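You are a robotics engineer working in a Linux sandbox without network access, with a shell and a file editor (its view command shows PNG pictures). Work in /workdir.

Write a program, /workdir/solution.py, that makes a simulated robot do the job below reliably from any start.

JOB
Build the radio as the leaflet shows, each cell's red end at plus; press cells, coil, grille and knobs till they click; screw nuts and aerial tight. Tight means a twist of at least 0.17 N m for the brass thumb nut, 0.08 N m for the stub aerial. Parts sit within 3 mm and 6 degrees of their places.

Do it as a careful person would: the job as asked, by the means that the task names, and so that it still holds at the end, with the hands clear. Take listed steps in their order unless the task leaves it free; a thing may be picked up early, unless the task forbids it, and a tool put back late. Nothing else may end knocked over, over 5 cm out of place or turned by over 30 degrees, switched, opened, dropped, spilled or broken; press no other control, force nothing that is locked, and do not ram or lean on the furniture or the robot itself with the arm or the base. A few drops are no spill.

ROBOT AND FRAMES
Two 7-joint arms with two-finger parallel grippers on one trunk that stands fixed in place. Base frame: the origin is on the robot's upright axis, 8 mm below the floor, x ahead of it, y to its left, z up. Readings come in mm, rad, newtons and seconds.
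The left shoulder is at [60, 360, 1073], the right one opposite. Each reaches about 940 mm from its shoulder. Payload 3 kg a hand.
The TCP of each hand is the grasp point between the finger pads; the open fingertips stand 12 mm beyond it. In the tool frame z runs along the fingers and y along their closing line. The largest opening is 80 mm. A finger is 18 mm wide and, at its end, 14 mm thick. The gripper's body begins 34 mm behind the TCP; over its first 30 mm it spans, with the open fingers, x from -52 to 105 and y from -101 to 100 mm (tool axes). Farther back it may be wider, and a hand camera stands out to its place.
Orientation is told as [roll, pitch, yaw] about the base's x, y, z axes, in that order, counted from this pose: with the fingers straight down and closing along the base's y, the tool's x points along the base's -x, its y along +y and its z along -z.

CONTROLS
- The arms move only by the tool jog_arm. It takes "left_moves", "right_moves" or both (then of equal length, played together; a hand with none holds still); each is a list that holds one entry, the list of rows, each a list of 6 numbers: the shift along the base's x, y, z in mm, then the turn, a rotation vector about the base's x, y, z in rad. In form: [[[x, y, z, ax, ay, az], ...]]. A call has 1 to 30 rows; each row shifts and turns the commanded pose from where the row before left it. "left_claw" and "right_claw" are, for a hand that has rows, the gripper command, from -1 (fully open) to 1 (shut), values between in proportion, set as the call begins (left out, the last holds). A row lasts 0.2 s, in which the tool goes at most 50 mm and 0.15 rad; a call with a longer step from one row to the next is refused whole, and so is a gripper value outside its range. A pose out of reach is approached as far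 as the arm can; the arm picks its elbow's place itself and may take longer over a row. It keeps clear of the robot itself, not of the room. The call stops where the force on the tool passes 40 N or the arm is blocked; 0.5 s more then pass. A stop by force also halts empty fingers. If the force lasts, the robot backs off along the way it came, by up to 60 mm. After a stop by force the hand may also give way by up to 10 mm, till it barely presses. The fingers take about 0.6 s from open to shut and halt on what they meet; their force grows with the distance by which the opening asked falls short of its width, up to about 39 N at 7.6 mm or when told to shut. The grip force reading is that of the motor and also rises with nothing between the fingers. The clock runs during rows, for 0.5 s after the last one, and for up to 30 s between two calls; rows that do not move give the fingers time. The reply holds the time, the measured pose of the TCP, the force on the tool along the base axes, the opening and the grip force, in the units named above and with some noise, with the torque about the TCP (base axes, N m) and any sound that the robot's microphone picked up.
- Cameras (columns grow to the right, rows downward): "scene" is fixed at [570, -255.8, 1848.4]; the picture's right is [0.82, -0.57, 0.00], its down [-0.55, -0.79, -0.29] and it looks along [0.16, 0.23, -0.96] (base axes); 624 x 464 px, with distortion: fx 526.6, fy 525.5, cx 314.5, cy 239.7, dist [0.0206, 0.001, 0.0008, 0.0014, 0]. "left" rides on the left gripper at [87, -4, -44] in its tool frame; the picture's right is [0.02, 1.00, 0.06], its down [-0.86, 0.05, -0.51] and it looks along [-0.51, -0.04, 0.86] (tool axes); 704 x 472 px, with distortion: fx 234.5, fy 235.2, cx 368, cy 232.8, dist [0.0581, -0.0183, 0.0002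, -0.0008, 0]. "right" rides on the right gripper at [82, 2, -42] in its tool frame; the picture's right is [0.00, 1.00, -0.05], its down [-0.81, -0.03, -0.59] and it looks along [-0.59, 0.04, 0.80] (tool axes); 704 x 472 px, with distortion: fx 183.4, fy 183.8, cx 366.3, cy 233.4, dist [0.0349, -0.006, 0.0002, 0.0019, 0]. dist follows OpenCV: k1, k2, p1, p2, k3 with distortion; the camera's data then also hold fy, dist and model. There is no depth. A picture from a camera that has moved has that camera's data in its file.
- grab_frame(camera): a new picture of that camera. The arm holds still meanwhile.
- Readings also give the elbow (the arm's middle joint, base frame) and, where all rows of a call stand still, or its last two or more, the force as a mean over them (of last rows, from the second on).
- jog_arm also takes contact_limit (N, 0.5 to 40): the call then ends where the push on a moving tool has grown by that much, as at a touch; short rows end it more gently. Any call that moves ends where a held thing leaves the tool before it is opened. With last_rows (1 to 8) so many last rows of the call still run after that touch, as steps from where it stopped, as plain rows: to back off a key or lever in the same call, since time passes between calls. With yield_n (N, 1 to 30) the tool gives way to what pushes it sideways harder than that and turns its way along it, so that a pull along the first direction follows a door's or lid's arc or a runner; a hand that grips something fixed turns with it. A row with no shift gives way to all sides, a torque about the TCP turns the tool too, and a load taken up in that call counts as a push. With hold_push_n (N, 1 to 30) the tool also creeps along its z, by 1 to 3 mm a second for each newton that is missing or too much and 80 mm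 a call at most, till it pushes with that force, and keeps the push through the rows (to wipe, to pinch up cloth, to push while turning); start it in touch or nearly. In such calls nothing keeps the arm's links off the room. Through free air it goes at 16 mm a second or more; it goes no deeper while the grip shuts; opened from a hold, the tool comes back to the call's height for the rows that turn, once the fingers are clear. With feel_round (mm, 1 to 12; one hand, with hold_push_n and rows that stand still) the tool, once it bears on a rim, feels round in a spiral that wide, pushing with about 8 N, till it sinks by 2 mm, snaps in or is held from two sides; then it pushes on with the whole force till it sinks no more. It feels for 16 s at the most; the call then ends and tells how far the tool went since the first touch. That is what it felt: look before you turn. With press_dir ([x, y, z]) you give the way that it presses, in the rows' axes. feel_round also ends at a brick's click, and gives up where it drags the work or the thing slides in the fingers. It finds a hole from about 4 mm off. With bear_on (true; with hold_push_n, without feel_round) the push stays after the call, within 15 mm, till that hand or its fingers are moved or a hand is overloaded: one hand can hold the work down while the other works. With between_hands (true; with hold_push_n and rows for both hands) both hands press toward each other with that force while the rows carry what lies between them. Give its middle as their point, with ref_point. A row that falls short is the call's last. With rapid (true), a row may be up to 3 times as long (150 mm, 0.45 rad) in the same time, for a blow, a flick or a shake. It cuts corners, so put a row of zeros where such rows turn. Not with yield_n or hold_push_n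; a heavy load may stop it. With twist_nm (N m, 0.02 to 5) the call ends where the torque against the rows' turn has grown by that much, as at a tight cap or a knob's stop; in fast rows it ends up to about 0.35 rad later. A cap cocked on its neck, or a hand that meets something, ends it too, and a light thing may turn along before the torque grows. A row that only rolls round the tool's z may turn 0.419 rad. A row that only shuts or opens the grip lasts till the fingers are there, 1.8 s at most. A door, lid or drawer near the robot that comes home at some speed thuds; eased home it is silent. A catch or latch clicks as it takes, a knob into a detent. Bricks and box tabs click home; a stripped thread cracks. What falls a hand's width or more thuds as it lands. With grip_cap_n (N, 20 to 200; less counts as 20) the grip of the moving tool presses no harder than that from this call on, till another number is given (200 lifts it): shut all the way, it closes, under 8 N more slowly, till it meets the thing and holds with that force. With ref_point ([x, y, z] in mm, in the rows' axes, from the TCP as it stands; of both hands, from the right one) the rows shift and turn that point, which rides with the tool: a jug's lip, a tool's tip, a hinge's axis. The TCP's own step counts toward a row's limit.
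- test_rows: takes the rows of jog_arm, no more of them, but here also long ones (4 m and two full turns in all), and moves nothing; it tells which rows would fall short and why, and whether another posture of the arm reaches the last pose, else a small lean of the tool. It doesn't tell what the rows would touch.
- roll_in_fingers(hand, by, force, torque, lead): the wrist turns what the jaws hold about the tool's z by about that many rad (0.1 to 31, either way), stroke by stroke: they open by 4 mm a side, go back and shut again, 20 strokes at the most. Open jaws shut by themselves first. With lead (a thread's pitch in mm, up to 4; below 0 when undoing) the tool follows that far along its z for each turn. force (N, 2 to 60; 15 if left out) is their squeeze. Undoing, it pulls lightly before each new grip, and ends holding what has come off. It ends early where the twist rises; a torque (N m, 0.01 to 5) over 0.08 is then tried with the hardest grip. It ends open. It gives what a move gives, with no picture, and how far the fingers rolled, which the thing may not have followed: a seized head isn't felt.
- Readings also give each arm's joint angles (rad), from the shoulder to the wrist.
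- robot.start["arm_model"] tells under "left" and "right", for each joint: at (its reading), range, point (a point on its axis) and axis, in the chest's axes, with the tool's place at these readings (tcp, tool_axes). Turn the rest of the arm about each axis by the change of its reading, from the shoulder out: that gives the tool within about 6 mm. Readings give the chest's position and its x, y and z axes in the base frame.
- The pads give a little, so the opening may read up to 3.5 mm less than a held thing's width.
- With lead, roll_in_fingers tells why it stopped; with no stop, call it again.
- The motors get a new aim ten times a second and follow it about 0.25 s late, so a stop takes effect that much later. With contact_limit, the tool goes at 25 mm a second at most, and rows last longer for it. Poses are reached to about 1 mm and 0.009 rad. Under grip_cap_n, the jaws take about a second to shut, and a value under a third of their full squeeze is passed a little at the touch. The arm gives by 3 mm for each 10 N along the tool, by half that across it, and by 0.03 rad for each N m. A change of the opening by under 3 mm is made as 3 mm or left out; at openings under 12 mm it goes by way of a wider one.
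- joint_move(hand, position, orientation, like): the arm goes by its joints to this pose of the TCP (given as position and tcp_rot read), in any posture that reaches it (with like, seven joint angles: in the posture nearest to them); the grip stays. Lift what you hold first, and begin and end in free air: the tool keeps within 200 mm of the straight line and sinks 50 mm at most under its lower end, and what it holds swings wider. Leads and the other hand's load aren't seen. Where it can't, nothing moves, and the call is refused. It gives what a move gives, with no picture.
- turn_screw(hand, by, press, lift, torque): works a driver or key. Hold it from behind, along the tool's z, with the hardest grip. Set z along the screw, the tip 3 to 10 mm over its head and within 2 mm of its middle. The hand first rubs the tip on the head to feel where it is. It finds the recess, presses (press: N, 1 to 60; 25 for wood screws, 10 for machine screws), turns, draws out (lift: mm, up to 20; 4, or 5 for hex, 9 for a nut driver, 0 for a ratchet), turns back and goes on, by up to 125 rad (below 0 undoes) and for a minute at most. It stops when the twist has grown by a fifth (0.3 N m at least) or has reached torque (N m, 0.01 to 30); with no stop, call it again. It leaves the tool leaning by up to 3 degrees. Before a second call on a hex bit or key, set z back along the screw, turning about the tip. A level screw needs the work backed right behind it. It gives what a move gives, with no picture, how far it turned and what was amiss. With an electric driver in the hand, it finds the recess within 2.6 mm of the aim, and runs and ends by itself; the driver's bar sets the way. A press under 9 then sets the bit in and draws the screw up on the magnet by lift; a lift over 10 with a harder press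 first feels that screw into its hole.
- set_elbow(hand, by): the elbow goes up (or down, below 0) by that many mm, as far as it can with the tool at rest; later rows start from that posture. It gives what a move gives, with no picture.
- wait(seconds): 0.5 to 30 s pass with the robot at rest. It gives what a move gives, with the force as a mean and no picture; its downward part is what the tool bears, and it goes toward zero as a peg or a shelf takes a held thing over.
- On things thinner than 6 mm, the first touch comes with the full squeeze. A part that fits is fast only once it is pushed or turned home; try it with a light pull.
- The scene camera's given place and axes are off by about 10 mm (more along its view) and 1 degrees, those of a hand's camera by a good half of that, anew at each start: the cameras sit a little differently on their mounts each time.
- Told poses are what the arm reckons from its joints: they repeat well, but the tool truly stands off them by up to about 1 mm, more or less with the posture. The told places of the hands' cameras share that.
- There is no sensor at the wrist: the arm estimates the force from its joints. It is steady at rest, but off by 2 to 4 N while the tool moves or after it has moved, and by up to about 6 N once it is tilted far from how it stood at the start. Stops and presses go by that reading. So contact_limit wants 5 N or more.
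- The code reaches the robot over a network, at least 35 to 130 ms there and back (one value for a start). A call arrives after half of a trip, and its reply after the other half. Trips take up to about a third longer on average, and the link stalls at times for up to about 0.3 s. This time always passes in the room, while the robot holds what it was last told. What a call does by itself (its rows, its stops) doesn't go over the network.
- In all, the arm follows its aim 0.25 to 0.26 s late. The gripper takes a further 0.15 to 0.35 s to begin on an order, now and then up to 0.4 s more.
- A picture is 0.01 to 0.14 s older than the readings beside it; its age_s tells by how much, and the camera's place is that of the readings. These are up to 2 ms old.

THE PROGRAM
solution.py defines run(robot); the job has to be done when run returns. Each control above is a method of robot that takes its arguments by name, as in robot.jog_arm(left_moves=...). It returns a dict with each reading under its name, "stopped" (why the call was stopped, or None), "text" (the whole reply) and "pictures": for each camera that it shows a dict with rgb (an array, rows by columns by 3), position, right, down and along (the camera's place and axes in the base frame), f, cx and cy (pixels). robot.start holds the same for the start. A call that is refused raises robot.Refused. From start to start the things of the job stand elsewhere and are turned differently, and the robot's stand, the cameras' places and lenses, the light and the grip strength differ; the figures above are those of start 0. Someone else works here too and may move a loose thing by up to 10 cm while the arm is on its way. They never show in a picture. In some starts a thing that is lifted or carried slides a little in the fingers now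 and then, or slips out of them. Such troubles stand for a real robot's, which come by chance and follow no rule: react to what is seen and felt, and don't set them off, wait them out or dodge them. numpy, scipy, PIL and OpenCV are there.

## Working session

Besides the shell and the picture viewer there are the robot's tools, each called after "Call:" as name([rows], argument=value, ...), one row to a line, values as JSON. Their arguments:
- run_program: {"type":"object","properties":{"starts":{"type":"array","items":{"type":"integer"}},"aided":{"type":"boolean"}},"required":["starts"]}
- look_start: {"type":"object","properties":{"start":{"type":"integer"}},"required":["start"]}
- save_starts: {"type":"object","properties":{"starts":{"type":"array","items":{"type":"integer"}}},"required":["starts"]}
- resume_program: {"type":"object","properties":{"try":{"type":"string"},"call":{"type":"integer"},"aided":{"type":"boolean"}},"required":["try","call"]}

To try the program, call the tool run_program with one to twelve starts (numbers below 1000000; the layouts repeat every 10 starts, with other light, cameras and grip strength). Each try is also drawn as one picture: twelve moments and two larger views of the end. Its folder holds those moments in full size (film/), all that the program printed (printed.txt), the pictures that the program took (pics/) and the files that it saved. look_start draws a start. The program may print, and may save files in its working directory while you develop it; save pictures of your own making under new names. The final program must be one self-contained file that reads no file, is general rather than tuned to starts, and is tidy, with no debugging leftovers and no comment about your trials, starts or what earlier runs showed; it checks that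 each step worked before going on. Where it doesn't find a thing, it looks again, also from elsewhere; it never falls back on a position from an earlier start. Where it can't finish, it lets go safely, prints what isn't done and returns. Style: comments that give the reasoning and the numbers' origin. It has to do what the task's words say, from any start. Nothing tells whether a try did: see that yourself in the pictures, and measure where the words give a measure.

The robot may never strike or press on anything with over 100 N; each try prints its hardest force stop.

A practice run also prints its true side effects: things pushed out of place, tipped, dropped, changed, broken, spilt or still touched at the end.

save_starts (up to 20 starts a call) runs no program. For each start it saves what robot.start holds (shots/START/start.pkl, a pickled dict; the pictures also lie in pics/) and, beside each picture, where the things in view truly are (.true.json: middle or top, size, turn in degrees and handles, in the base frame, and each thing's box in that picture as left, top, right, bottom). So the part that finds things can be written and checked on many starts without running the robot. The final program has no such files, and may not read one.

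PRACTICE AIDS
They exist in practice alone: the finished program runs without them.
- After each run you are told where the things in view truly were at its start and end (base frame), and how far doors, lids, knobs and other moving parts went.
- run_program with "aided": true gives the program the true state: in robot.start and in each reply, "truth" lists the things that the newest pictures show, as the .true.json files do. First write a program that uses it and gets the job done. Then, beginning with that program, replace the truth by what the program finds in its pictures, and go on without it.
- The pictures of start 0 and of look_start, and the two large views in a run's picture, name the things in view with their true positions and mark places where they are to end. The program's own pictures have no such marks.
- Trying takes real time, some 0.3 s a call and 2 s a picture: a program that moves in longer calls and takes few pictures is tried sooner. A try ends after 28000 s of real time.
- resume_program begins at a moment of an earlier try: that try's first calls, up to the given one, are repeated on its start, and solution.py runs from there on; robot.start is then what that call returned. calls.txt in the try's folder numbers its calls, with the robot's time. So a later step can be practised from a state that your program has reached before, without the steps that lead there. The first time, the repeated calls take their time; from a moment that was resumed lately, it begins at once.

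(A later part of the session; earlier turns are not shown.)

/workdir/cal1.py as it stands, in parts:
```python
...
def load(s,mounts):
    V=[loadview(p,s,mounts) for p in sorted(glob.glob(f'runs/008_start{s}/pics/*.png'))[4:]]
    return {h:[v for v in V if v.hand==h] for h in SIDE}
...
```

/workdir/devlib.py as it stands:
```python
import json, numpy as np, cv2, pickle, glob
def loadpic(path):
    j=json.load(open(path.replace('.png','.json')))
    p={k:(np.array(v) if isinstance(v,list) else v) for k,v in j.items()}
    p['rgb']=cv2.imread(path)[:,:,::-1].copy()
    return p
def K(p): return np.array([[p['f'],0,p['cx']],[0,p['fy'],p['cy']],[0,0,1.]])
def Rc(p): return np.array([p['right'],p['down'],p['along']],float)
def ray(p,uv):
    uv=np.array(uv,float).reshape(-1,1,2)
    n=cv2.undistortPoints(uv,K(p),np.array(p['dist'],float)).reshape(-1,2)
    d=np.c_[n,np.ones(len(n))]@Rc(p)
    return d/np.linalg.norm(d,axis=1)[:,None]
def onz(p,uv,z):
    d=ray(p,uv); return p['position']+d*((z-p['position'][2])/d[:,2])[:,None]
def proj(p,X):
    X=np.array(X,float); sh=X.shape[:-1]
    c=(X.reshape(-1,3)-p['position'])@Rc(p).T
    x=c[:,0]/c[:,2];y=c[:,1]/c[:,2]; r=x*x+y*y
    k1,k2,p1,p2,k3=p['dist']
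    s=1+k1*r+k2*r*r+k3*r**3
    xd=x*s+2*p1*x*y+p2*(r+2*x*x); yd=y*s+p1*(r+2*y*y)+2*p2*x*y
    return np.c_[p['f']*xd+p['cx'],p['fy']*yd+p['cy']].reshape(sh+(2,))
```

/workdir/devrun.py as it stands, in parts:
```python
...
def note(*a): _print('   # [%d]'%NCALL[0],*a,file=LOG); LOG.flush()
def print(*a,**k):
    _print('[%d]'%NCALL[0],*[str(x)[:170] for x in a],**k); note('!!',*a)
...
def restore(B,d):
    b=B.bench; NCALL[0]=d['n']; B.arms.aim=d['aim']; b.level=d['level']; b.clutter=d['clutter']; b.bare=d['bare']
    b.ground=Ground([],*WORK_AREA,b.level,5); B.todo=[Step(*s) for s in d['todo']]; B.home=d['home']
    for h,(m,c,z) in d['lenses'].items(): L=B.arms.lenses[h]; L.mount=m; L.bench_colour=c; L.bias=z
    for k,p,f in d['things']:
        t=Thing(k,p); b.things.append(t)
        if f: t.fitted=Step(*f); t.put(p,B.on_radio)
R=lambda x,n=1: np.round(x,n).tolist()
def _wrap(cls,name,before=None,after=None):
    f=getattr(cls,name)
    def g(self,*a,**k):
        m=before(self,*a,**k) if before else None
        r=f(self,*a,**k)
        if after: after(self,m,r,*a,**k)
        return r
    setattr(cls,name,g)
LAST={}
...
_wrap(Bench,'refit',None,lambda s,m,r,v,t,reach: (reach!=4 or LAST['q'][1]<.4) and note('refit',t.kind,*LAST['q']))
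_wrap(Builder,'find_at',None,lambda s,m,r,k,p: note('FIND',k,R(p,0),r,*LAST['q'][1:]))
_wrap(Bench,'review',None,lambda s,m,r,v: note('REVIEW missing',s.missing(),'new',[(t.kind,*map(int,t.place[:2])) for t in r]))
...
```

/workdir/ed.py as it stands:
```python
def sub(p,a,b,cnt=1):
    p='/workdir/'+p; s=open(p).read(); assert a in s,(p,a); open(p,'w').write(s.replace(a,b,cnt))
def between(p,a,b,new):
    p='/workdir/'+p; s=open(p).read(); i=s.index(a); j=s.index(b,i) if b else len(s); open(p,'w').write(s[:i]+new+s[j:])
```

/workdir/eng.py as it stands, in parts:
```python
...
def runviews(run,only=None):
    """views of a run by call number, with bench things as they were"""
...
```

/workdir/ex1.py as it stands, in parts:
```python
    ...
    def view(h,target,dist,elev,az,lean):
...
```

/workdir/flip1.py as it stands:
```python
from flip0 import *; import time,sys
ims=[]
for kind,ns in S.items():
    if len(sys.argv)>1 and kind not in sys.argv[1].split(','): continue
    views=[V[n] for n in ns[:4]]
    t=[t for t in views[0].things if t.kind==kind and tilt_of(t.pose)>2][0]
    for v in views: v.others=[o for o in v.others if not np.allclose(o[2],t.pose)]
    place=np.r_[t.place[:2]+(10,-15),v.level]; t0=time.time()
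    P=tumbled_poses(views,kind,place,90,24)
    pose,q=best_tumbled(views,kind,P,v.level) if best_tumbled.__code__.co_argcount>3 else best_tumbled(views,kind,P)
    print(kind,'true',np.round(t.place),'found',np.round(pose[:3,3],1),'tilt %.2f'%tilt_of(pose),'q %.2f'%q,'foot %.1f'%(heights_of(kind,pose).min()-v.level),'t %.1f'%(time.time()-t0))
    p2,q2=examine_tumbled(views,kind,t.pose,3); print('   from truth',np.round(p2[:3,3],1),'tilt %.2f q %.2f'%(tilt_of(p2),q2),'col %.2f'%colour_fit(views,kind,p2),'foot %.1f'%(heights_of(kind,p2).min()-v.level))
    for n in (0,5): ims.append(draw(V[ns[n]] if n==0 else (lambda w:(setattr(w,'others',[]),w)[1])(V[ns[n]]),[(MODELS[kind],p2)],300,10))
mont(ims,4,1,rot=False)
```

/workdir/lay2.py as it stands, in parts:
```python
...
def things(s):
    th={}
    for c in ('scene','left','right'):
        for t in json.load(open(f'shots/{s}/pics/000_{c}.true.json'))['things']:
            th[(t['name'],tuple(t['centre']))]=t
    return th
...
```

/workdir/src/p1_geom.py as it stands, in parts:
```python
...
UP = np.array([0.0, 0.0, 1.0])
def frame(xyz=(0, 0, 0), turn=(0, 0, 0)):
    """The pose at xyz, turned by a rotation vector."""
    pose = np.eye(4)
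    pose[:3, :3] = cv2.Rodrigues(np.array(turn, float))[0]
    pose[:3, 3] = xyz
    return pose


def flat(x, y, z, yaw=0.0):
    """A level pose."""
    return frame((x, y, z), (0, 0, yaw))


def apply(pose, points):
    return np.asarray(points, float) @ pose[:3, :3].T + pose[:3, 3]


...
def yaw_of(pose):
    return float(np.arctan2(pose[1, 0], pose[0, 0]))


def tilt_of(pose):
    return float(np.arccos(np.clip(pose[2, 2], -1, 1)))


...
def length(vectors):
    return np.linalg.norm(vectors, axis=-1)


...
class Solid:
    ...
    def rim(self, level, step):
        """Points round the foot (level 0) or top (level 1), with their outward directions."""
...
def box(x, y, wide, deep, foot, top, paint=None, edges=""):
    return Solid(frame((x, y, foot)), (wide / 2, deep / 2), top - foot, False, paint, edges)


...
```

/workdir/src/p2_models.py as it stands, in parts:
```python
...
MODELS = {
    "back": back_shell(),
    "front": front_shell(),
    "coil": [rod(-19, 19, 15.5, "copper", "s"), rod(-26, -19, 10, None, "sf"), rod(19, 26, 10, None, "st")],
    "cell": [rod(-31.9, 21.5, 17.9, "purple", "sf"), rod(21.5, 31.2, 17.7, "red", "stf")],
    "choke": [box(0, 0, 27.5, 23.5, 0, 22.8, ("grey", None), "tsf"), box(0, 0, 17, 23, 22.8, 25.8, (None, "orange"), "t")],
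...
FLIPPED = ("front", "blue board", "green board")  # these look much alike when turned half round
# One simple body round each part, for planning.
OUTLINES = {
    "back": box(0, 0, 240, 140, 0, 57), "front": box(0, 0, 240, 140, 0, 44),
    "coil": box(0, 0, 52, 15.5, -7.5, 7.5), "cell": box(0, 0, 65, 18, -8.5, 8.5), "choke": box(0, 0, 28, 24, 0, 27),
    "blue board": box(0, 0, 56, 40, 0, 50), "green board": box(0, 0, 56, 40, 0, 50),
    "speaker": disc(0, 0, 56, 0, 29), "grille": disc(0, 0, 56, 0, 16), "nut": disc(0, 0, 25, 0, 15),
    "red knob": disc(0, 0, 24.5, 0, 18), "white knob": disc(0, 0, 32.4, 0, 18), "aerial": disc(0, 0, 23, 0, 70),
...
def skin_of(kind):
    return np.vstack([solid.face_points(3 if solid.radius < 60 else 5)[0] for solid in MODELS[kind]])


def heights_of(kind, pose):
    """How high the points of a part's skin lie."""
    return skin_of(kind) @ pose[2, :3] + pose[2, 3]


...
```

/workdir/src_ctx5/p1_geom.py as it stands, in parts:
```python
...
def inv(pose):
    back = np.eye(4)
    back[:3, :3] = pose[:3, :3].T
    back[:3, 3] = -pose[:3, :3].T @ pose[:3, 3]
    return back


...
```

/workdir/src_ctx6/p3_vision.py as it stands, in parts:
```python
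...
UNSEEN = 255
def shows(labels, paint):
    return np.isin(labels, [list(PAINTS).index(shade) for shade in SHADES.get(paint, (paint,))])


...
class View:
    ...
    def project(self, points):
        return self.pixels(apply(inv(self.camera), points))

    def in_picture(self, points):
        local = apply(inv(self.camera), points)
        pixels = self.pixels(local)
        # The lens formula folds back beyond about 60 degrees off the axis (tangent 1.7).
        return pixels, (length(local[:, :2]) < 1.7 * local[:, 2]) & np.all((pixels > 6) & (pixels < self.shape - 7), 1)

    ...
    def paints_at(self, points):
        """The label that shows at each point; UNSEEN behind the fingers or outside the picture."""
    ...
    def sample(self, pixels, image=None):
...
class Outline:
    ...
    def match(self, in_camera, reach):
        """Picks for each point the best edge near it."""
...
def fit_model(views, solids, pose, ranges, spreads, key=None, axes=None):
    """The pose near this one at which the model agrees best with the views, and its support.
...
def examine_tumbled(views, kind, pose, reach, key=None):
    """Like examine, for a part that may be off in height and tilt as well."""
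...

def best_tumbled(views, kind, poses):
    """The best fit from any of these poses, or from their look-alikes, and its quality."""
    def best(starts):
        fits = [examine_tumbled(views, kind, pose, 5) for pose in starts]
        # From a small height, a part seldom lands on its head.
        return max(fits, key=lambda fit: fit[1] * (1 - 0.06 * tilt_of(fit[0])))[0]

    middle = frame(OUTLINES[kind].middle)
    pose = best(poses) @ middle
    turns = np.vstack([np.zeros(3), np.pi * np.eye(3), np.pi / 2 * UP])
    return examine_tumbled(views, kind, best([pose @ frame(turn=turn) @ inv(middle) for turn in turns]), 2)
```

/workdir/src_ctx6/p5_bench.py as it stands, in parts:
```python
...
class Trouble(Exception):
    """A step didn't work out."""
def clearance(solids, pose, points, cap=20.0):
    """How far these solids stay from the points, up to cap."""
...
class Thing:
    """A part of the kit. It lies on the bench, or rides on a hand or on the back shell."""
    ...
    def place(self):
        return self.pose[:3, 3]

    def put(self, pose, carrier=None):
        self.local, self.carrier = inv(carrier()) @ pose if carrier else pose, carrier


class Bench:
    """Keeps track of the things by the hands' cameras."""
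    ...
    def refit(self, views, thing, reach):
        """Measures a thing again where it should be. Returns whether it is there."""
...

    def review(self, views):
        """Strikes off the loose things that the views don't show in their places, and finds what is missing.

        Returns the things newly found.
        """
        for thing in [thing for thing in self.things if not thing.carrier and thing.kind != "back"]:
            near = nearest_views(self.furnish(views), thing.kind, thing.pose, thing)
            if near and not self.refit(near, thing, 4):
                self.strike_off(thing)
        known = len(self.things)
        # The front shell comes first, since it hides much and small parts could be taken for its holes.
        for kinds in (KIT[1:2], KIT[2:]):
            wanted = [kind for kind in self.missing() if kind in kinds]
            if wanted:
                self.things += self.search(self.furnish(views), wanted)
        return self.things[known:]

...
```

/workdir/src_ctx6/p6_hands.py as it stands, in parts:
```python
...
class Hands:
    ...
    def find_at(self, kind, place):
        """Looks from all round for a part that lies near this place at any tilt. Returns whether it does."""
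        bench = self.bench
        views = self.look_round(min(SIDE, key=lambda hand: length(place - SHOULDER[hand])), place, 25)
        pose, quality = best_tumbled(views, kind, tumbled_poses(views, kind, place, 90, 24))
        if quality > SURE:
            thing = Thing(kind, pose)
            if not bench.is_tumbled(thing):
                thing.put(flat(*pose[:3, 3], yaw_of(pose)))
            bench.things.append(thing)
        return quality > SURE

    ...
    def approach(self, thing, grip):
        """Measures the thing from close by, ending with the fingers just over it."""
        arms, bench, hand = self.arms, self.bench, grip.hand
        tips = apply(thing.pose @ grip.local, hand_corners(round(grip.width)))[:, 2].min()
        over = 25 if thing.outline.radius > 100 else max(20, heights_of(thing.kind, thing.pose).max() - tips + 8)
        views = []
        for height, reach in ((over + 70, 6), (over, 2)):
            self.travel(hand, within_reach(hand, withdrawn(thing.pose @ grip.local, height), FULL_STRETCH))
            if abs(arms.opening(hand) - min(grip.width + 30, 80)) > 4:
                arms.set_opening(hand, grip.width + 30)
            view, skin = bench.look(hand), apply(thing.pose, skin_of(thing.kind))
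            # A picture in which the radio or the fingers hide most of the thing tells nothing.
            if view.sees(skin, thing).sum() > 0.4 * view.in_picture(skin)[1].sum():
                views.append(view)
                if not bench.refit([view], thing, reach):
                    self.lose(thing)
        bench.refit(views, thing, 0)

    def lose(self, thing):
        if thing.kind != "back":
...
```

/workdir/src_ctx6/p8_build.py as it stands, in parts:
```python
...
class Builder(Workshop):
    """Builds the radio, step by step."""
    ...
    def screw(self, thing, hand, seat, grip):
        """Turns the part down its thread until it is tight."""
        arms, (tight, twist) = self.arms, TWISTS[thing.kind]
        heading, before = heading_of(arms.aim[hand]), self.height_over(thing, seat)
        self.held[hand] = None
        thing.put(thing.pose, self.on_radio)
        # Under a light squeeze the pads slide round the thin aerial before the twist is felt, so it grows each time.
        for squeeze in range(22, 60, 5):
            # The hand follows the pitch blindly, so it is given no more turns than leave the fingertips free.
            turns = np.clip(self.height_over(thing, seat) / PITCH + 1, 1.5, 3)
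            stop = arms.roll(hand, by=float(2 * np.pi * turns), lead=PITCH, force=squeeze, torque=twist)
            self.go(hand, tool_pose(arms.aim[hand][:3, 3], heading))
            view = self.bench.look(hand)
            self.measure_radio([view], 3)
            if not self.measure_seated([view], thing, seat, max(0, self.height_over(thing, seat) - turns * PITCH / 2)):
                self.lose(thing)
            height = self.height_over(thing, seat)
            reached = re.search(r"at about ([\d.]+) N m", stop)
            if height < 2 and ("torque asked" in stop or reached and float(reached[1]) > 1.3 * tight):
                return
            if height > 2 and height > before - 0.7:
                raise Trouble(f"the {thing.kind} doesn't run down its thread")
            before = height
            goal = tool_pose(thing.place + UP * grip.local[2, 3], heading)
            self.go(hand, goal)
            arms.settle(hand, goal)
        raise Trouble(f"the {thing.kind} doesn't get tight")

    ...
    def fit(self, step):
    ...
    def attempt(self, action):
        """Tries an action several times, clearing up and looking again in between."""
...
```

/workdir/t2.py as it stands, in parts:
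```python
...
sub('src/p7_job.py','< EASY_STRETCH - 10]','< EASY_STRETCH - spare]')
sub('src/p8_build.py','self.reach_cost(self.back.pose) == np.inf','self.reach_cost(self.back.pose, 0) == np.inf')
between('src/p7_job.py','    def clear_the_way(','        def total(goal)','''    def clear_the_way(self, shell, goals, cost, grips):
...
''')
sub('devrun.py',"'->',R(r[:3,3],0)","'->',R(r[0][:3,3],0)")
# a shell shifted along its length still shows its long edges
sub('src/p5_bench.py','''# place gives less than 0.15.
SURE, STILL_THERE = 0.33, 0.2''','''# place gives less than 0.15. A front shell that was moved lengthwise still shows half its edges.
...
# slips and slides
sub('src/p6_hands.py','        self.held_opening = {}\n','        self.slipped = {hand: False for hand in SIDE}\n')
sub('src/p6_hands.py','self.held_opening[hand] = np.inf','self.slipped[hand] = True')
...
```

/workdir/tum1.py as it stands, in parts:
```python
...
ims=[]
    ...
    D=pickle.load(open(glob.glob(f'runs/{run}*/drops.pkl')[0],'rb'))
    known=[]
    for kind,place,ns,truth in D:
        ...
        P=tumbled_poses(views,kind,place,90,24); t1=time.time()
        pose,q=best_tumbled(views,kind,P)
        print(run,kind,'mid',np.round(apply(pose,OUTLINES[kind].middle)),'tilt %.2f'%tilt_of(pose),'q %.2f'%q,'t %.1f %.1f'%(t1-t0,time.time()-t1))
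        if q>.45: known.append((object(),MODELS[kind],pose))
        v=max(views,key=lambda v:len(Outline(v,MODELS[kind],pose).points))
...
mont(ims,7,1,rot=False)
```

View /workdir/v/a.png

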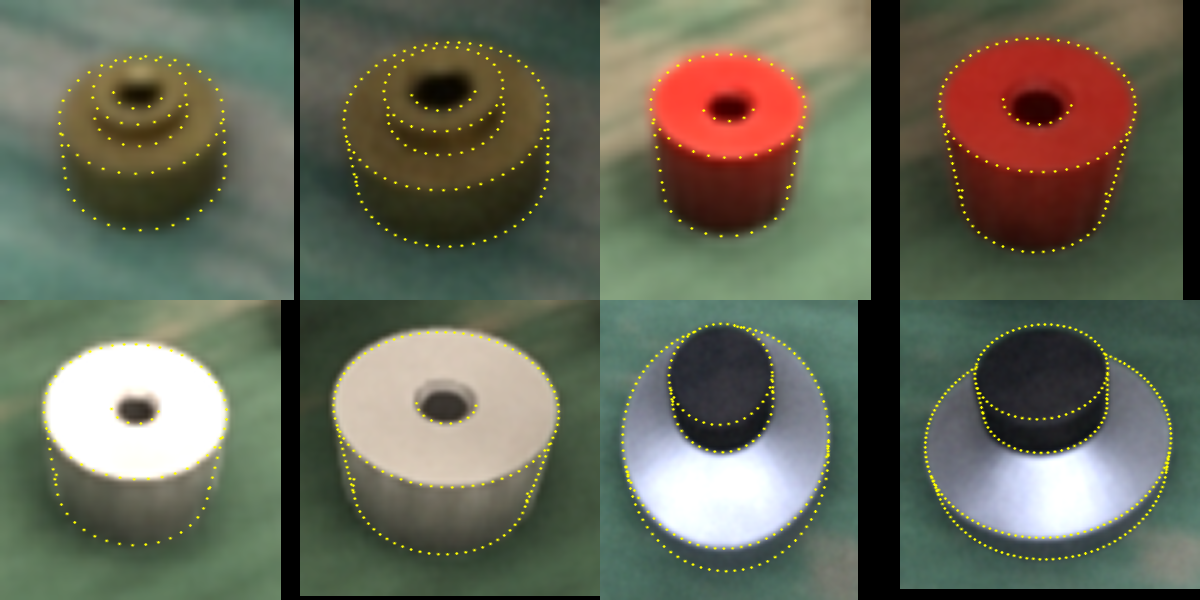

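```bash
cd /workdir && cat > flip2.py <<'E'
from eng import *; import sys,pickle
def cases():
    out=[]
    for d in sorted(glob.glob('runs/02[34]_*')):
        run=d[5:]; cur=None; C=[]
        for l in open(d+'/log.txt'):
            m=re.match(r'   # \[(\d+)\] (take|refit|took) (nut|red knob|white knob|grille|speaker|choke|\d)',l)
            if not m: continue
            if m[2]=='take': cur=[m[3],set()]
            elif m[2]=='refit' and cur and cur[0]==m[3]: cur[1].add(int(m[1]))
            elif m[2]=='took' and cur: C.append((cur[0],sorted(cur[1])[-2:])); cur=None
        out.append((run,C))
    out.append(('025_start1108',[('nut',[115,118]),('red knob',[169,172]),('white knob',[225,228]),('grille',[280,283]),('speaker',[334,337]),('choke',[388,391])]))
    return out
if __name__=='__main__':
  rows=[]
  for run,C in cases():
    V=runviews(run,[n for _,ns in C for n in ns])
    for kind,ns in C:
        views=[V[n] for n in ns if n in V]
        if not views: continue
        v=views[-1]; t=min([t for t in v.things if t.kind==kind],key=lambda t:length(t.place-v.tool[:3,3]))
        for w in views: w.others=[o for o in v.others if o[0] is not t]
        h=heights_of(kind,np.eye(4)).max(); up=flat(*t.place[:2],v.level,yaw_of(t.pose)); r=[]
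        for p in (up,up@frame((0,0,h+1.3*(kind=='grille')),(np.pi,0,0))):
            p1,s1=fit_model(views,MODELS[kind],p,(2,2,0,0),(3,3,.1,1e-6),t)
            p2,s2=fit_model(views,MODELS[kind],p,(3,3,5,0),(3,3,5,1e-6),t)
            r+=[s1,s2,p2[2,3]-p[2,3]]
        rows.append((kind,run,ns[-1],len(views),*r))
  for r in sorted(rows,key=lambda r:(r[0],r[4]-r[7])): print('%-10s %s %4d %d  up %.2f | %.2f z%5.1f   down %.2f | %.2f z%5.1f'%r)
E
timeout 560 python3 -u flip2.py > v/flip2.txt; for k in nut "red knob" "white knob" grille speaker choke; do grep "^$k" v/flip2.txt | head -7; grep "^$k" v/flip2.txt | tail -1; done
```

```text
nut        023_start6  486 2  up 0.44 | 0.78 z -3.5   down 0.84 | 0.83 z  0.5
nut        023_start6  465 2  up 0.50 | 0.75 z -4.1   down 0.84 | 0.83 z -0.3
nut        024_start1103  491 2  up 0.50 | 0.77 z -4.1   down 0.81 | 0.82 z -0.2
nut        024_start1103  469 2  up 0.51 | 0.81 z -4.1   down 0.81 | 0.81 z -0.3
nut        025_start1108  118 2  up 0.56 | 0.72 z -4.0   down 0.73 | 0.73 z  0.3
nut        023_start6  549 2  up 0.00 | 0.00 z  0.0   down 0.00 | 0.00 z  0.0
nut        024_start1105  481 1  up 0.00 | 0.00 z  0.0   down 0.00 | 0.00 z  0.0
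nut        023_start6  418 2  up 0.88 | 0.89 z  0.0   down 0.30 | 0.61 z  4.0
red knob   025_start1108  172 2  up 0.43 | 0.44 z  0.4   down 0.86 | 0.87 z -0.6
red knob   024_start1112  562 2  up 0.72 | 0.72 z  0.2   down 0.53 | 0.53 z -0.1
red knob   024_start1106  492 2  up 0.70 | 0.75 z  0.7   down 0.48 | 0.48 z  0.4
red knob   023_start3  655 2  up 0.70 | 0.68 z -0.6   down 0.47 | 0.49 z -0.6
red knob   024_start1107  417 2  up 0.67 | 0.67 z -0.3   down 0.41 | 0.42 z -0.4
red knob   023_start7  375 2  up 0.68 | 0.67 z -0.5   down 0.41 | 0.42 z -0.6
red knob   024_start1112  322 2  up 0.76 | 0.77 z  0.5   down 0.48 | 0.48 z  0.5
red knob   023_start4   55 2  up 0.82 | 0.82 z -0.2   down 0.41 | 0.42 z -0.1
white knob 025_start1108  228 2  up 0.40 | 0.40 z  5.5   down 0.73 | 0.73 z -0.2
white knob 024_start1104  358 2  up 0.66 | 0.67 z  0.3   down 0.47 | 0.47 z -0.1
white knob 024_start1104  590 2  up 0.66 | 0.66 z  0.1   down 0.44 | 0.45 z -0.1
white knob 023_start5  724 2  up 0.71 | 0.72 z  0.5   down 0.49 | 0.43 z  0.3
white knob 024_start1111  509 2  up 0.84 | 0.84 z  0.1   down 0.57 | 0.56 z -0.2
white knob 024_start1100  603 2  up 0.71 | 0.73 z  0.6   down 0.44 | 0.43 z  0.6
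white knob 023_start4  353 2  up 0.80 | 0.79 z -0.1   down 0.53 | 0.54 z -0.3
white knob 023_start9  507 2  up 0.77 | 0.78 z  0.3   down 0.39 | 0.39 z  0.4
grille     025_start1108  283 2  up 0.43 | 0.84 z -3.2   down 0.68 | 0.68 z  0.1
grille     024_start1106  441 2  up 0.53 | 0.62 z  0.6   down 0.43 | 0.47 z  1.1
grille     024_start1112  511 2  up 0.49 | 0.56 z  0.6   down 0.36 | 0.58 z  3.0
grille     024_start1112  531 2  up 0.61 | 0.68 z -0.9   down 0.41 | 0.55 z  3.5
grille     024_start1100  521 2  up 0.75 | 0.73 z -6.5   down 0.51 | 0.57 z -2.3
grille     024_start1107  572 2  up 0.73 | 0.73 z  0.1   down 0.49 | 0.59 z  4.5
grille     023_start4  495 2  up 0.77 | 0.73 z -6.0   down 0.52 | 0.56 z -1.8
grille     024_start1102  533 2  up 0.87 | 0.86 z -0.1   down 0.44 | 0.67 z  3.6
speaker    025_start1108  337 2  up 0.18 | 0.35 z-11.3   down 0.82 | 0.82 z -1.0
speaker    023_start5  365 2  up 0.11 | 0.18 z  4.1   down 0.21 | 0.27 z -1.7
speaker    024_start1100  240 2  up 0.17 | 0.22 z  4.6   down 0.23 | 0.30 z -2.0
speaker    024_start1105  214 2  up 0.91 | 0.90 z  0.5   down 0.27 | 0.39 z  8.6
speaker    024_start1109  218 2  up 0.91 | 0.91 z -0.1   down 0.25 | 0.32 z  3.5
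speaker    024_start1102  220 2  up 0.85 | 0.86 z -0.2   down 0.19 | 0.28 z  3.5
speaker    024_start1101  184 2  up 0.88 | 0.88 z -0.1   down 0.21 | 0.29 z  6.3
speaker    023_start4  233 2  up 0.93 | 0.93 z  0.2   down 0.15 | 0.23 z  5.4
choke      025_start1108  391 2  up 0.54 | 0.63 z  3.1   down 0.83 | 0.83 z -0.1
choke      024_start1107   75 2  up 0.38 | 0.37 z -0.6   down 0.39 | 0.39 z -2.3
choke      024_start1105  187 2  up 0.69 | 0.68 z -0.3   down 0.60 | 0.73 z -2.8
choke      024_start1101  158 2  up 0.77 | 0.78 z -0.5   down 0.67 | 0.74 z -4.0
choke      024_start1111  170 2  up 0.78 | 0.78 z  0.3   down 0.67 | 0.74 z -2.6
choke      023_start9  172 2  up 0.91 | 0.91 z  0.5   down 0.80 | 0.92 z -2.1
choke      024_start1104  214 2  up 0.78 | 0.78 z -0.2   down 0.65 | 0.86 z -2.3
choke      024_start1112  196 2  up 0.82 | 0.82 z  0.1   down 0.52 | 0.78 z -3.3
```

```bash
cd /workdir && python3 - <<'E'
from ed import *
between('src/p3_vision.py','\n\ndef best_tumbled',None,'')
sub('src/p5_bench.py','''    def review(self, views):''','''    def check_side(self, views, thing):
        """Checks that a squat part, which can rest on its head as well, lies the way up that was thought."""
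        head_down = tilt_of(thing.pose) > np.pi / 2
        upright = flat(*thing.place[:2], self.level, yaw_of(thing.pose))
        thought, other = [upright, upright @ frame(UP * thing.outline.height, (np.pi, 0, 0))][::-1 if head_down else 1]
        if thing.kind in SQUAT and length(thought[2, 2:] - thing.pose[2, 2:]) < 2 and abs(thing.pose[2, 2]) > 0.99:
            (_, support), (other, rival) = (fit_model(views, thing.solids, pose, (2, 2, 0, 0), (3, 3, 0.1, 1e-6), thing)
                                            for pose in (thought, other))
            # The true side shows at least 0.7 of its edges, and 0.15 more than the false one.
            if rival > max(0.55, support + 0.1):
                thing.put(other)
                raise Trouble(f"the {thing.kind} lies the other way up")

    def best_tumbled(self, views, kind, poses):
        """The best fit from any of these poses, or from their look-alikes, and its quality."""
        def judged(pose, reach):
            pose, quality = examine_tumbled(views, kind, pose, reach)
            skin = apply(pose, skin_of(kind))
            footing = min([skin[:, 2].min() - self.level] + [clearance(thing.solids, thing.pose, skin) for thing in self.things])
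            # A part rests on something. Fitted the wrong way up, it floats or sinks in by 3 mm or more.
            return pose, quality * np.interp(abs(footing), (1.7, 3.5), (1, 0.65)) * (1 - 0.02 * tilt_of(pose))

        def best(starts):
            return max((judged(pose, 5) for pose in starts), key=lambda fit: fit[1])[0]

        middle = frame(OUTLINES[kind].middle)
        pose = best(poses) @ middle
        turns = np.vstack([np.zeros(3), np.pi * np.eye(3), np.pi / 2 * UP])
        return judged(best([pose @ frame(turn=turn) @ inv(middle) for turn in turns]), 2)

    def review(self, views):''')
sub('src/p6_hands.py','pose, quality = best_tumbled(','pose, quality = bench.best_tumbled(')
sub('src/p6_hands.py','''        bench.refit(views, thing, 0)
''','''        bench.refit(views, thing, 0)
        bench.check_side(views, thing)
''')
sub('src/p2_models.py','''# One simple body''','''SQUAT = ("choke", "speaker", "nut", "grille", "red knob", "white knob")
# One simple body''')
sub('src/p2_models.py','box(0, 0, 28, 24, 0, 27)','box(0, 0, 28, 24, 0, 26)')
s=open('tum1.py').read().replace("pose,q=best_tumbled(views,kind,P)","b=Bench(None); b.level=views[0].level; b.things=views[0].things+[Thing(k,p) for k,p in kn2]; pose,q=b.best_tumbled(views,kind,P)").replace("known=[]","known=[];kn2=[]").replace("known.append((object(),MODELS[kind],pose))","known.append((object(),MODELS[kind],pose)); kn2.append((kind,pose))")
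open('tum1.py','w').write(s)
s=open('flip1.py').read().replace("pose,q=best_tumbled(views,kind,P,v.level) if best_tumbled.__code__.co_argcount>3 else best_tumbled(views,kind,P)","b=Bench(None); b.level=v.level; b.things=[o[0] for o in v.others]; pose,q=b.best_tumbled(views,kind,P); print([ (np.round(apply(p,OUTLINES[kind].middle)-place).astype(int).tolist(),round(tilt_of(p),1)) for p in P]) if kind=='choke' else 0")
open('flip1.py','w').write(s)
E
ls runs/*/drops.pkl; (timeout 500 python3 -u flip1.py | grep -v "from truth") ; timeout 500 python3 -u tum1.py 021_start2,021_start4,021_start6
```

```text
runs/021_start2/drops.pkl
runs/021_start4/drops.pkl
runs/021_start6/drops.pkl
nut true [587. -15. 742.] found [586.1 -15.  741.5] tilt 3.12 q 0.59 foot -0.5 t 2.2
red knob true [569.  44. 745.] found [569.   44.2 744.7] tilt 3.12 q 0.75 foot -0.3 t 2.1
white knob true [553. 105. 745.] found [553.3 104.3 744.3] tilt 3.12 q 0.76 foot -0.8 t 3.0
grille true [ 659. -255.  742.] found [ 659.3 -256.1  743.3] tilt 3.11 q 0.63 foot 0.7 t 2.4
speaker true [ 571. -196.  756.] found [ 571.1 -196.1  755.9] tilt 3.14 q 0.69 foot -0.2 t 2.7
[([-36, -69, 18], 2.4), ([-33, -90, 18], 2.4), ([-39, -72, 18], 2.4), ([-36, -90, 18], 2.4), ([-36, -78, 18], 2.4), ([-39, -84, 18], 2.4), ([-33, -90, 18], 2.4), ([-39, -78, 15], 2.4), ([-33, -84, 18], 2.4), ([-36, -90, 18], 2.0), ([-36, -90, 18], 2.4), ([-39, -75, 15], 2.4), ([-36, -78, 18], 2.4), ([-36, -72, 18], 2.4), ([-33, -78, 18], 2.4), ([-36, -84, 18], 2.4), ([-39, -78, 15], 2.7), ([-42, -75, 15], 2.4), ([-39, -78, 18], 2.4), ([-36, -78, 15], 2.0), ([-39, -75, 15], 2.0), ([-36, -75, 18], 2.0), ([-36, -87, 18], 2.0), ([-39, -78, 15], 2.0)]
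choke true [660. 196. 753.] found [616.9 109.9 751.1] tilt 1.93 q 0.22 foot 3.1 t 6.6
021_start2 cell mid [669.  60. 750.] tilt 0.01 q 0.83 t 0.8 2.4
021_start2 choke mid [677. -57. 756.] tilt 2.17 q 0.34 t 2.7 4.0
021_start2 green board mid [612. -13. 774.] tilt 0.27 q 0.75 t 1.3 3.9
021_start2 blue board mid [621.  97. 772.] tilt 0.54 q 0.72 t 1.2 3.5
021_start2 nut mid [674.  16. 760.] tilt 0.98 q 0.47 t 0.5 2.2
021_start2 red knob mid [615. -77. 758.] tilt 0.36 q 0.75 t 0.5 2.4
021_start2 aerial mid [ 696. -158.  746.] tilt 1.68 q 0.75 t 0.3 2.3
021_start4 cell mid [695. -77. 746.] tilt 0.01 q 0.83 t 0.7 2.3
021_start4 choke mid [ 639. -144.  754.] tilt 0.02 q 0.77 t 2.6 4.4
021_start4 speaker mid [641.  19. 753.] tilt 0.09 q 0.87 t 0.4 2.2
021_start4 green board mid [ 685. -115.  783.] tilt 0.00 q 0.78 t 1.2 4.9
021_start4 blue board mid [639. -47. 773.] tilt 0.38 q 0.75 t 1.3 4.7
021_start4 red knob mid [641. -18. 749.] tilt 1.56 q 0.73 t 0.5 1.5
021_start4 aerial mid [ 694. -188.  755.] tilt 1.62 q 0.77 t 0.3 1.9
021_start4 grille mid [582. -14. 749.] tilt 0.46 q 0.74 t 0.5 2.0
021_start6 coil mid [620. -19. 751.] tilt 0.01 q 0.81 t 0.5 3.3
021_start6 cell mid [707. -81. 756.] tilt 0.02 q 0.90 t 0.7 3.1
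021_start6 choke mid [695. -18. 758.] tilt 1.10 q 0.71 t 2.7 4.0
021_start6 speaker mid [673.  64. 762.] tilt 0.54 q 0.88 t 0.4 4.2
021_start6 blue board mid [603.  64. 776.] tilt 0.48 q 0.81 t 1.3 5.1
021_start6 nut mid [612. -34. 753.] tilt 0.55 q 0.51 t 0.5 2.2
021_start6 red knob mid [664. -70. 751.] tilt 0.20 q 0.78 t 0.5 2.0
021_start6 white knob mid [582. -32. 767.] tilt 2.43 q 0.07 t 1.0 4.4
021_start6 aerial mid [ 709. -113.  757.] tilt 1.40 q 0.41 t 0.4 2.3
021_start6 grille mid [598.  29. 765.] tilt 1.15 q 0.61 t 0.5 4.0
```

View /workdir/v/a.png

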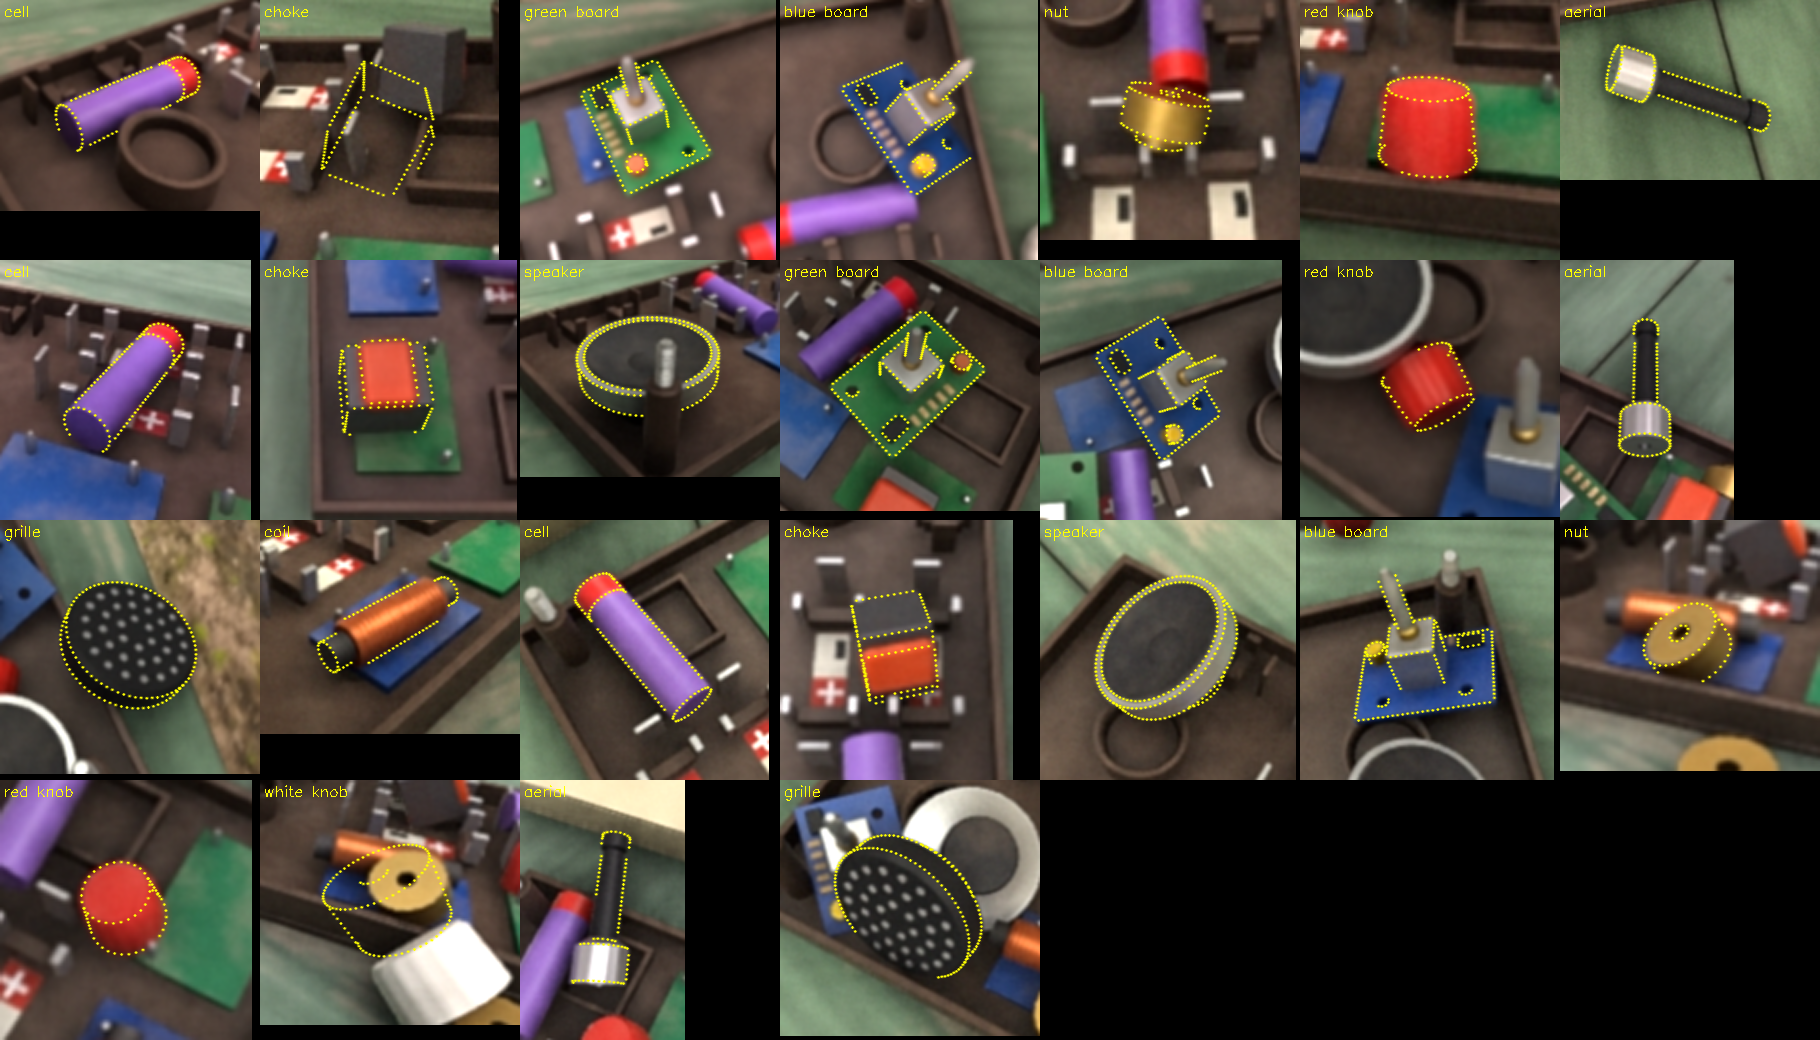

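```bash
cd /workdir && python3 - <<'E'
from ed import *
between('src/p3_vision.py','''    known = np.zeros(view.labels.shape, np.uint8)''','''

def tumbled_poses''','''    covers = collections.defaultdict(lambda: np.zeros(view.labels.shape, np.uint8))
    for _, solids, pose in view.others:
        for solid in solids:
            corners = apply(pose @ solid.pose, np.vstack([solid.rim(level, 6)[0] for level in (0, 1)]))
            pixels, seen = view.in_picture(corners)
            for own in set(solid.paint) - {None} if seen.any() else ():
                cv2.fillConvexPoly(covers[own], cv2.convexHull(np.round(pixels).astype(np.int32)), 1)
    known = np.zeros(view.labels.shape, np.uint8)
    for own, cover in covers.items():
        known |= cv2.dilate(cover & shows(view.labels, own), np.ones((3, 3), np.uint8))
    labels = view.paints_at(points)
    explained = view.sample(view.project(points), known)
    return np.where(shows(labels, paint), 3 - explained, labels == UNSEEN).astype(np.int16)
''')
E
(timeout 500 python3 -u flip1.py choke | grep -v "from truth") ; timeout 500 python3 -u tum1.py 021_start2,021_start4,021_start6 "choke,white knob"
```

```text
[([-12, 15, 15], 2.7), ([-9, 15, 15], 2.7), ([-12, 15, 15], 2.4), ([-9, 15, 15], 2.7), ([-9, 18, 15], 2.7), ([-9, 15, 15], 2.7), ([-9, 12, 15], 2.0), ([-9, 15, 15], 2.0), ([-9, 15, 15], 2.7), ([-9, 15, 15], 2.4), ([-12, 15, 15], 2.7), ([-9, 15, 15], 2.0), ([-6, 15, 15], 2.0), ([-9, 15, 15], 2.4), ([-9, 15, 15], 2.7), ([-12, 15, 15], 2.7), ([-9, 15, 15], 2.0), ([-9, 15, 15], 2.0), ([-12, 15, 12], 3.1), ([-6, 15, 15], 2.0), ([-12, 15, 15], 2.7), ([-9, 15, 15], 2.0), ([-9, 15, 15], 2.4), ([-12, 12, 15], 2.4)]
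choke true [660. 196. 753.] found [659.6 195.7 752.7] tilt 3.13 q 0.79 foot -0.4 t 8.2
021_start2 choke mid [710. -59. 758.] tilt 2.00 q 0.75 t 3.2 4.6
021_start4 choke mid [ 639. -144.  754.] tilt 0.02 q 0.77 t 3.2 5.1
021_start6 choke mid [695. -18. 758.] tilt 1.10 q 0.71 t 2.9 4.3
021_start6 white knob mid [582. -32. 767.] tilt 2.43 q 0.07 t 1.2 4.7
```

View /workdir/v/a.png

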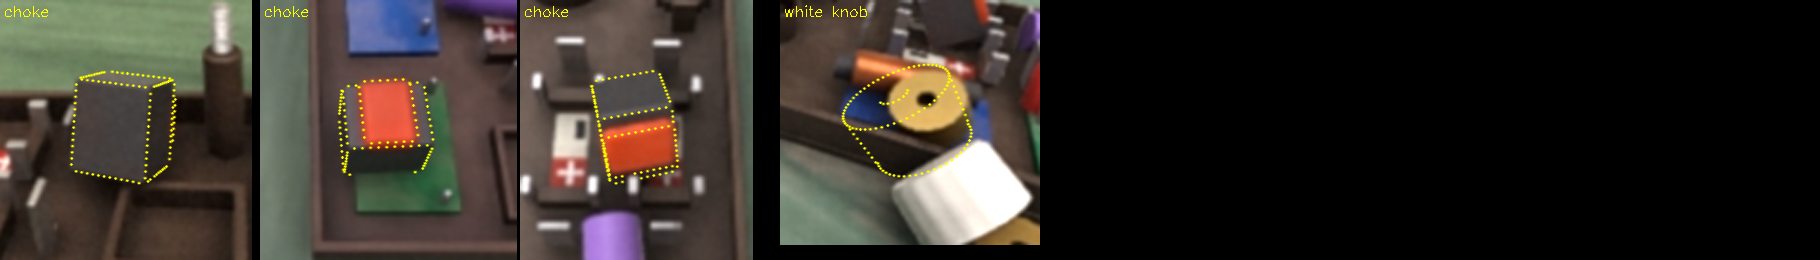

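```bash
cd /workdir && python3 - <<'E'
from ed import *
sub('src/p8_build.py','if height < 2 and ("torque','if -3 < height < 2 and ("torque')
sub('devrun.py',"_wrap(Builder,'find_at'","""_wrap(Bench,'check_side',None,lambda s,m,r,v,t: t.kind in SQUAT and note('side',t.kind,LAST['s'][-2:]))
_wrap(Builder,'turn_over',lambda s,t,g: note('TURN OVER',t.kind),lambda s,m,r,t,g: note('turned',R(t.place,0),LAST['q']))
_wrap(Builder,'find_at'""")
E
cat > t3.py <<'E'
def build(self):
    restore(self,pickle.load(open('/workdir/runs/025_start1108/snap0391.pkl','rb')))
    for t in list(self.bench.things):
        if tilt_of(t.pose)>2:
            if t.kind in ('nut','grille','choke'): t.put(flat(*t.place[:2],self.bench.level,yaw_of(t.pose)))
            if t.kind in ('red knob','speaker'): self.bench.things.remove(t)
    while self.todo:
        self.attempt(lambda _: self.fit(self.todo[0])); self.todo.pop(0)
Builder.build=build
E
./build.sh devrun.py t3.py
```

```text
(no output)
```

Call:
resume_program(try="025_start1108", call=391)

```text
start 1108: the program ran to its end; ended at 2087 s after 738 calls; force stops 7, the hardest at 90 N; side effects: none; picture: runs/026_start1108/film.png
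truly, at the start (base frame, mm): radio back shell middle [708.0, 21.0, 755.0], turned -80.0 degrees; red choke middle [643.0, -170.0, 740.0], turned -92.0 degrees; round radio speaker middle [763.0, 207.0, 741.0], turned -92.0 degrees; blue radio board middle [880.0, 256.0, 751.0], turned -93.0 degrees; green radio board middle [816.0, 330.0, 751.0], turned -58.0 degrees; radio front shell middle [799.0, -242.0, 748.0], turned -84.0 degrees; copper aerial coil middle [577.0, -125.0, 734.0], turned -164.0 degrees; purple laptop cell middle [516.0, 265.0, 735.0], turned -85.0 degrees; purple laptop cell middle [641.0, 304.0, 735.0], turned -28.0 degrees; brass thumb nut middle [588.0, 163.0, 734.0], turned -69.0 degrees; brass thumb nut middle [566.0, -167.0, 734.0], turned -93.0 degrees; black speaker grille middle [837.0, 112.0, 734.0], turned -61.0 degrees; red radio knob middle [619.0, -253.0, 735.0], turned -101.0 degrees; white radio knob middle [629.0, 195.0, 735.0], turned -67.0 degrees; stub aerial middle [575.0, -283.0, 761.0], turned -117.0 degrees; green screwdriver middle [800.0, -446.0, 738.0], turned -6.0 degrees
truly, at the end (base frame, mm): radio back shell middle [680.0, -280.0, 770.0], turned -120.0 degrees; round radio speaker middle [711.0, -226.0, 767.0], turned -151.0 degrees; blue radio board middle [645.0, -273.0, 782.0], turned -120.0 degrees; green radio board middle [613.0, -331.0, 782.0], turned -120.0 degrees; radio front shell middle [683.0, -281.0, 779.0], turned -119.0 degrees; brass thumb nut middle [691.0, -169.0, 804.0], turned -125.0 degrees; brass thumb nut middle [679.0, -396.0, 781.0], turned 78.0 degrees; black speaker grille middle [659.0, -256.0, 734.0], turned -13.0 degrees; red radio knob middle [555.0, 105.0, 735.0],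 turned 10.0 degrees; white radio knob middle [570.0, 45.0, 735.0], turned 139.0 degrees; stub aerial middle [575.0, -283.0, 761.0], turned -117.0 degrees; green screwdriver middle [800.0, -446.0, 738.0], turned -6.0 degrees; white phone charger middle [697.0, -531.0, 740.0], turned -69.0 degrees; teal block battery middle [646.0, -559.0, 750.0], turned -70.0 degrees; porcelain lamp holder middle [643.0, 660.0, 741.0], turned -134.0 degrees; blue marker middle [837.0, -520.0, 736.0], turned 0.0 degrees
[580] Trying again: the choke isn't where it was.
[1087] Trying again: the nut doesn't get tight.
[1122] Trying again: the right arm was stopped: stopped in row 1 (right hand): the force on the tool passed its limit at 90 N (the readings are from after the stop); the command
[1123] Trying again: the right arm was stopped: stopped in row 1 (right hand): the force on the tool passed its limit at 51 N (the readings are from after the stop); the command
[1124] Trying again: the right arm was stopped: stopped in row 1 (right hand): the force on the tool passed its limit at 49 N (the readings are from after the stop); the command
[1125] Trying again: the right arm was stopped: stopped in row 1 (right hand): the force on the tool passed its limit at 49 N (the readings are from after the stop); the command
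[1126] Trying again: the right arm was stopped: stopped in row 1 (right hand): the force on the tool passed its limit at 49 N (the readings are from after the stop); the command
[1127] Trying again: the right arm was stopped: stopped in row 1 (right hand): the force on the tool passed its limit at 47 N (the readings are from after the stop); the command
[1127] Given up: no attempt worked.
[1128] Given up: the right arm was stopped: stopped in row 1 (right hand): the force on the tool passed its limit at 43 N (the readings are from after the stop); the commanded p
[1129] Given up: the right arm was stopped: stopped in row 13 (right hand): the held thing left the tool; the commanded pose is now the measured one.
[1129] Not fitted: nut, grille, red knob, white knob, aerial
```

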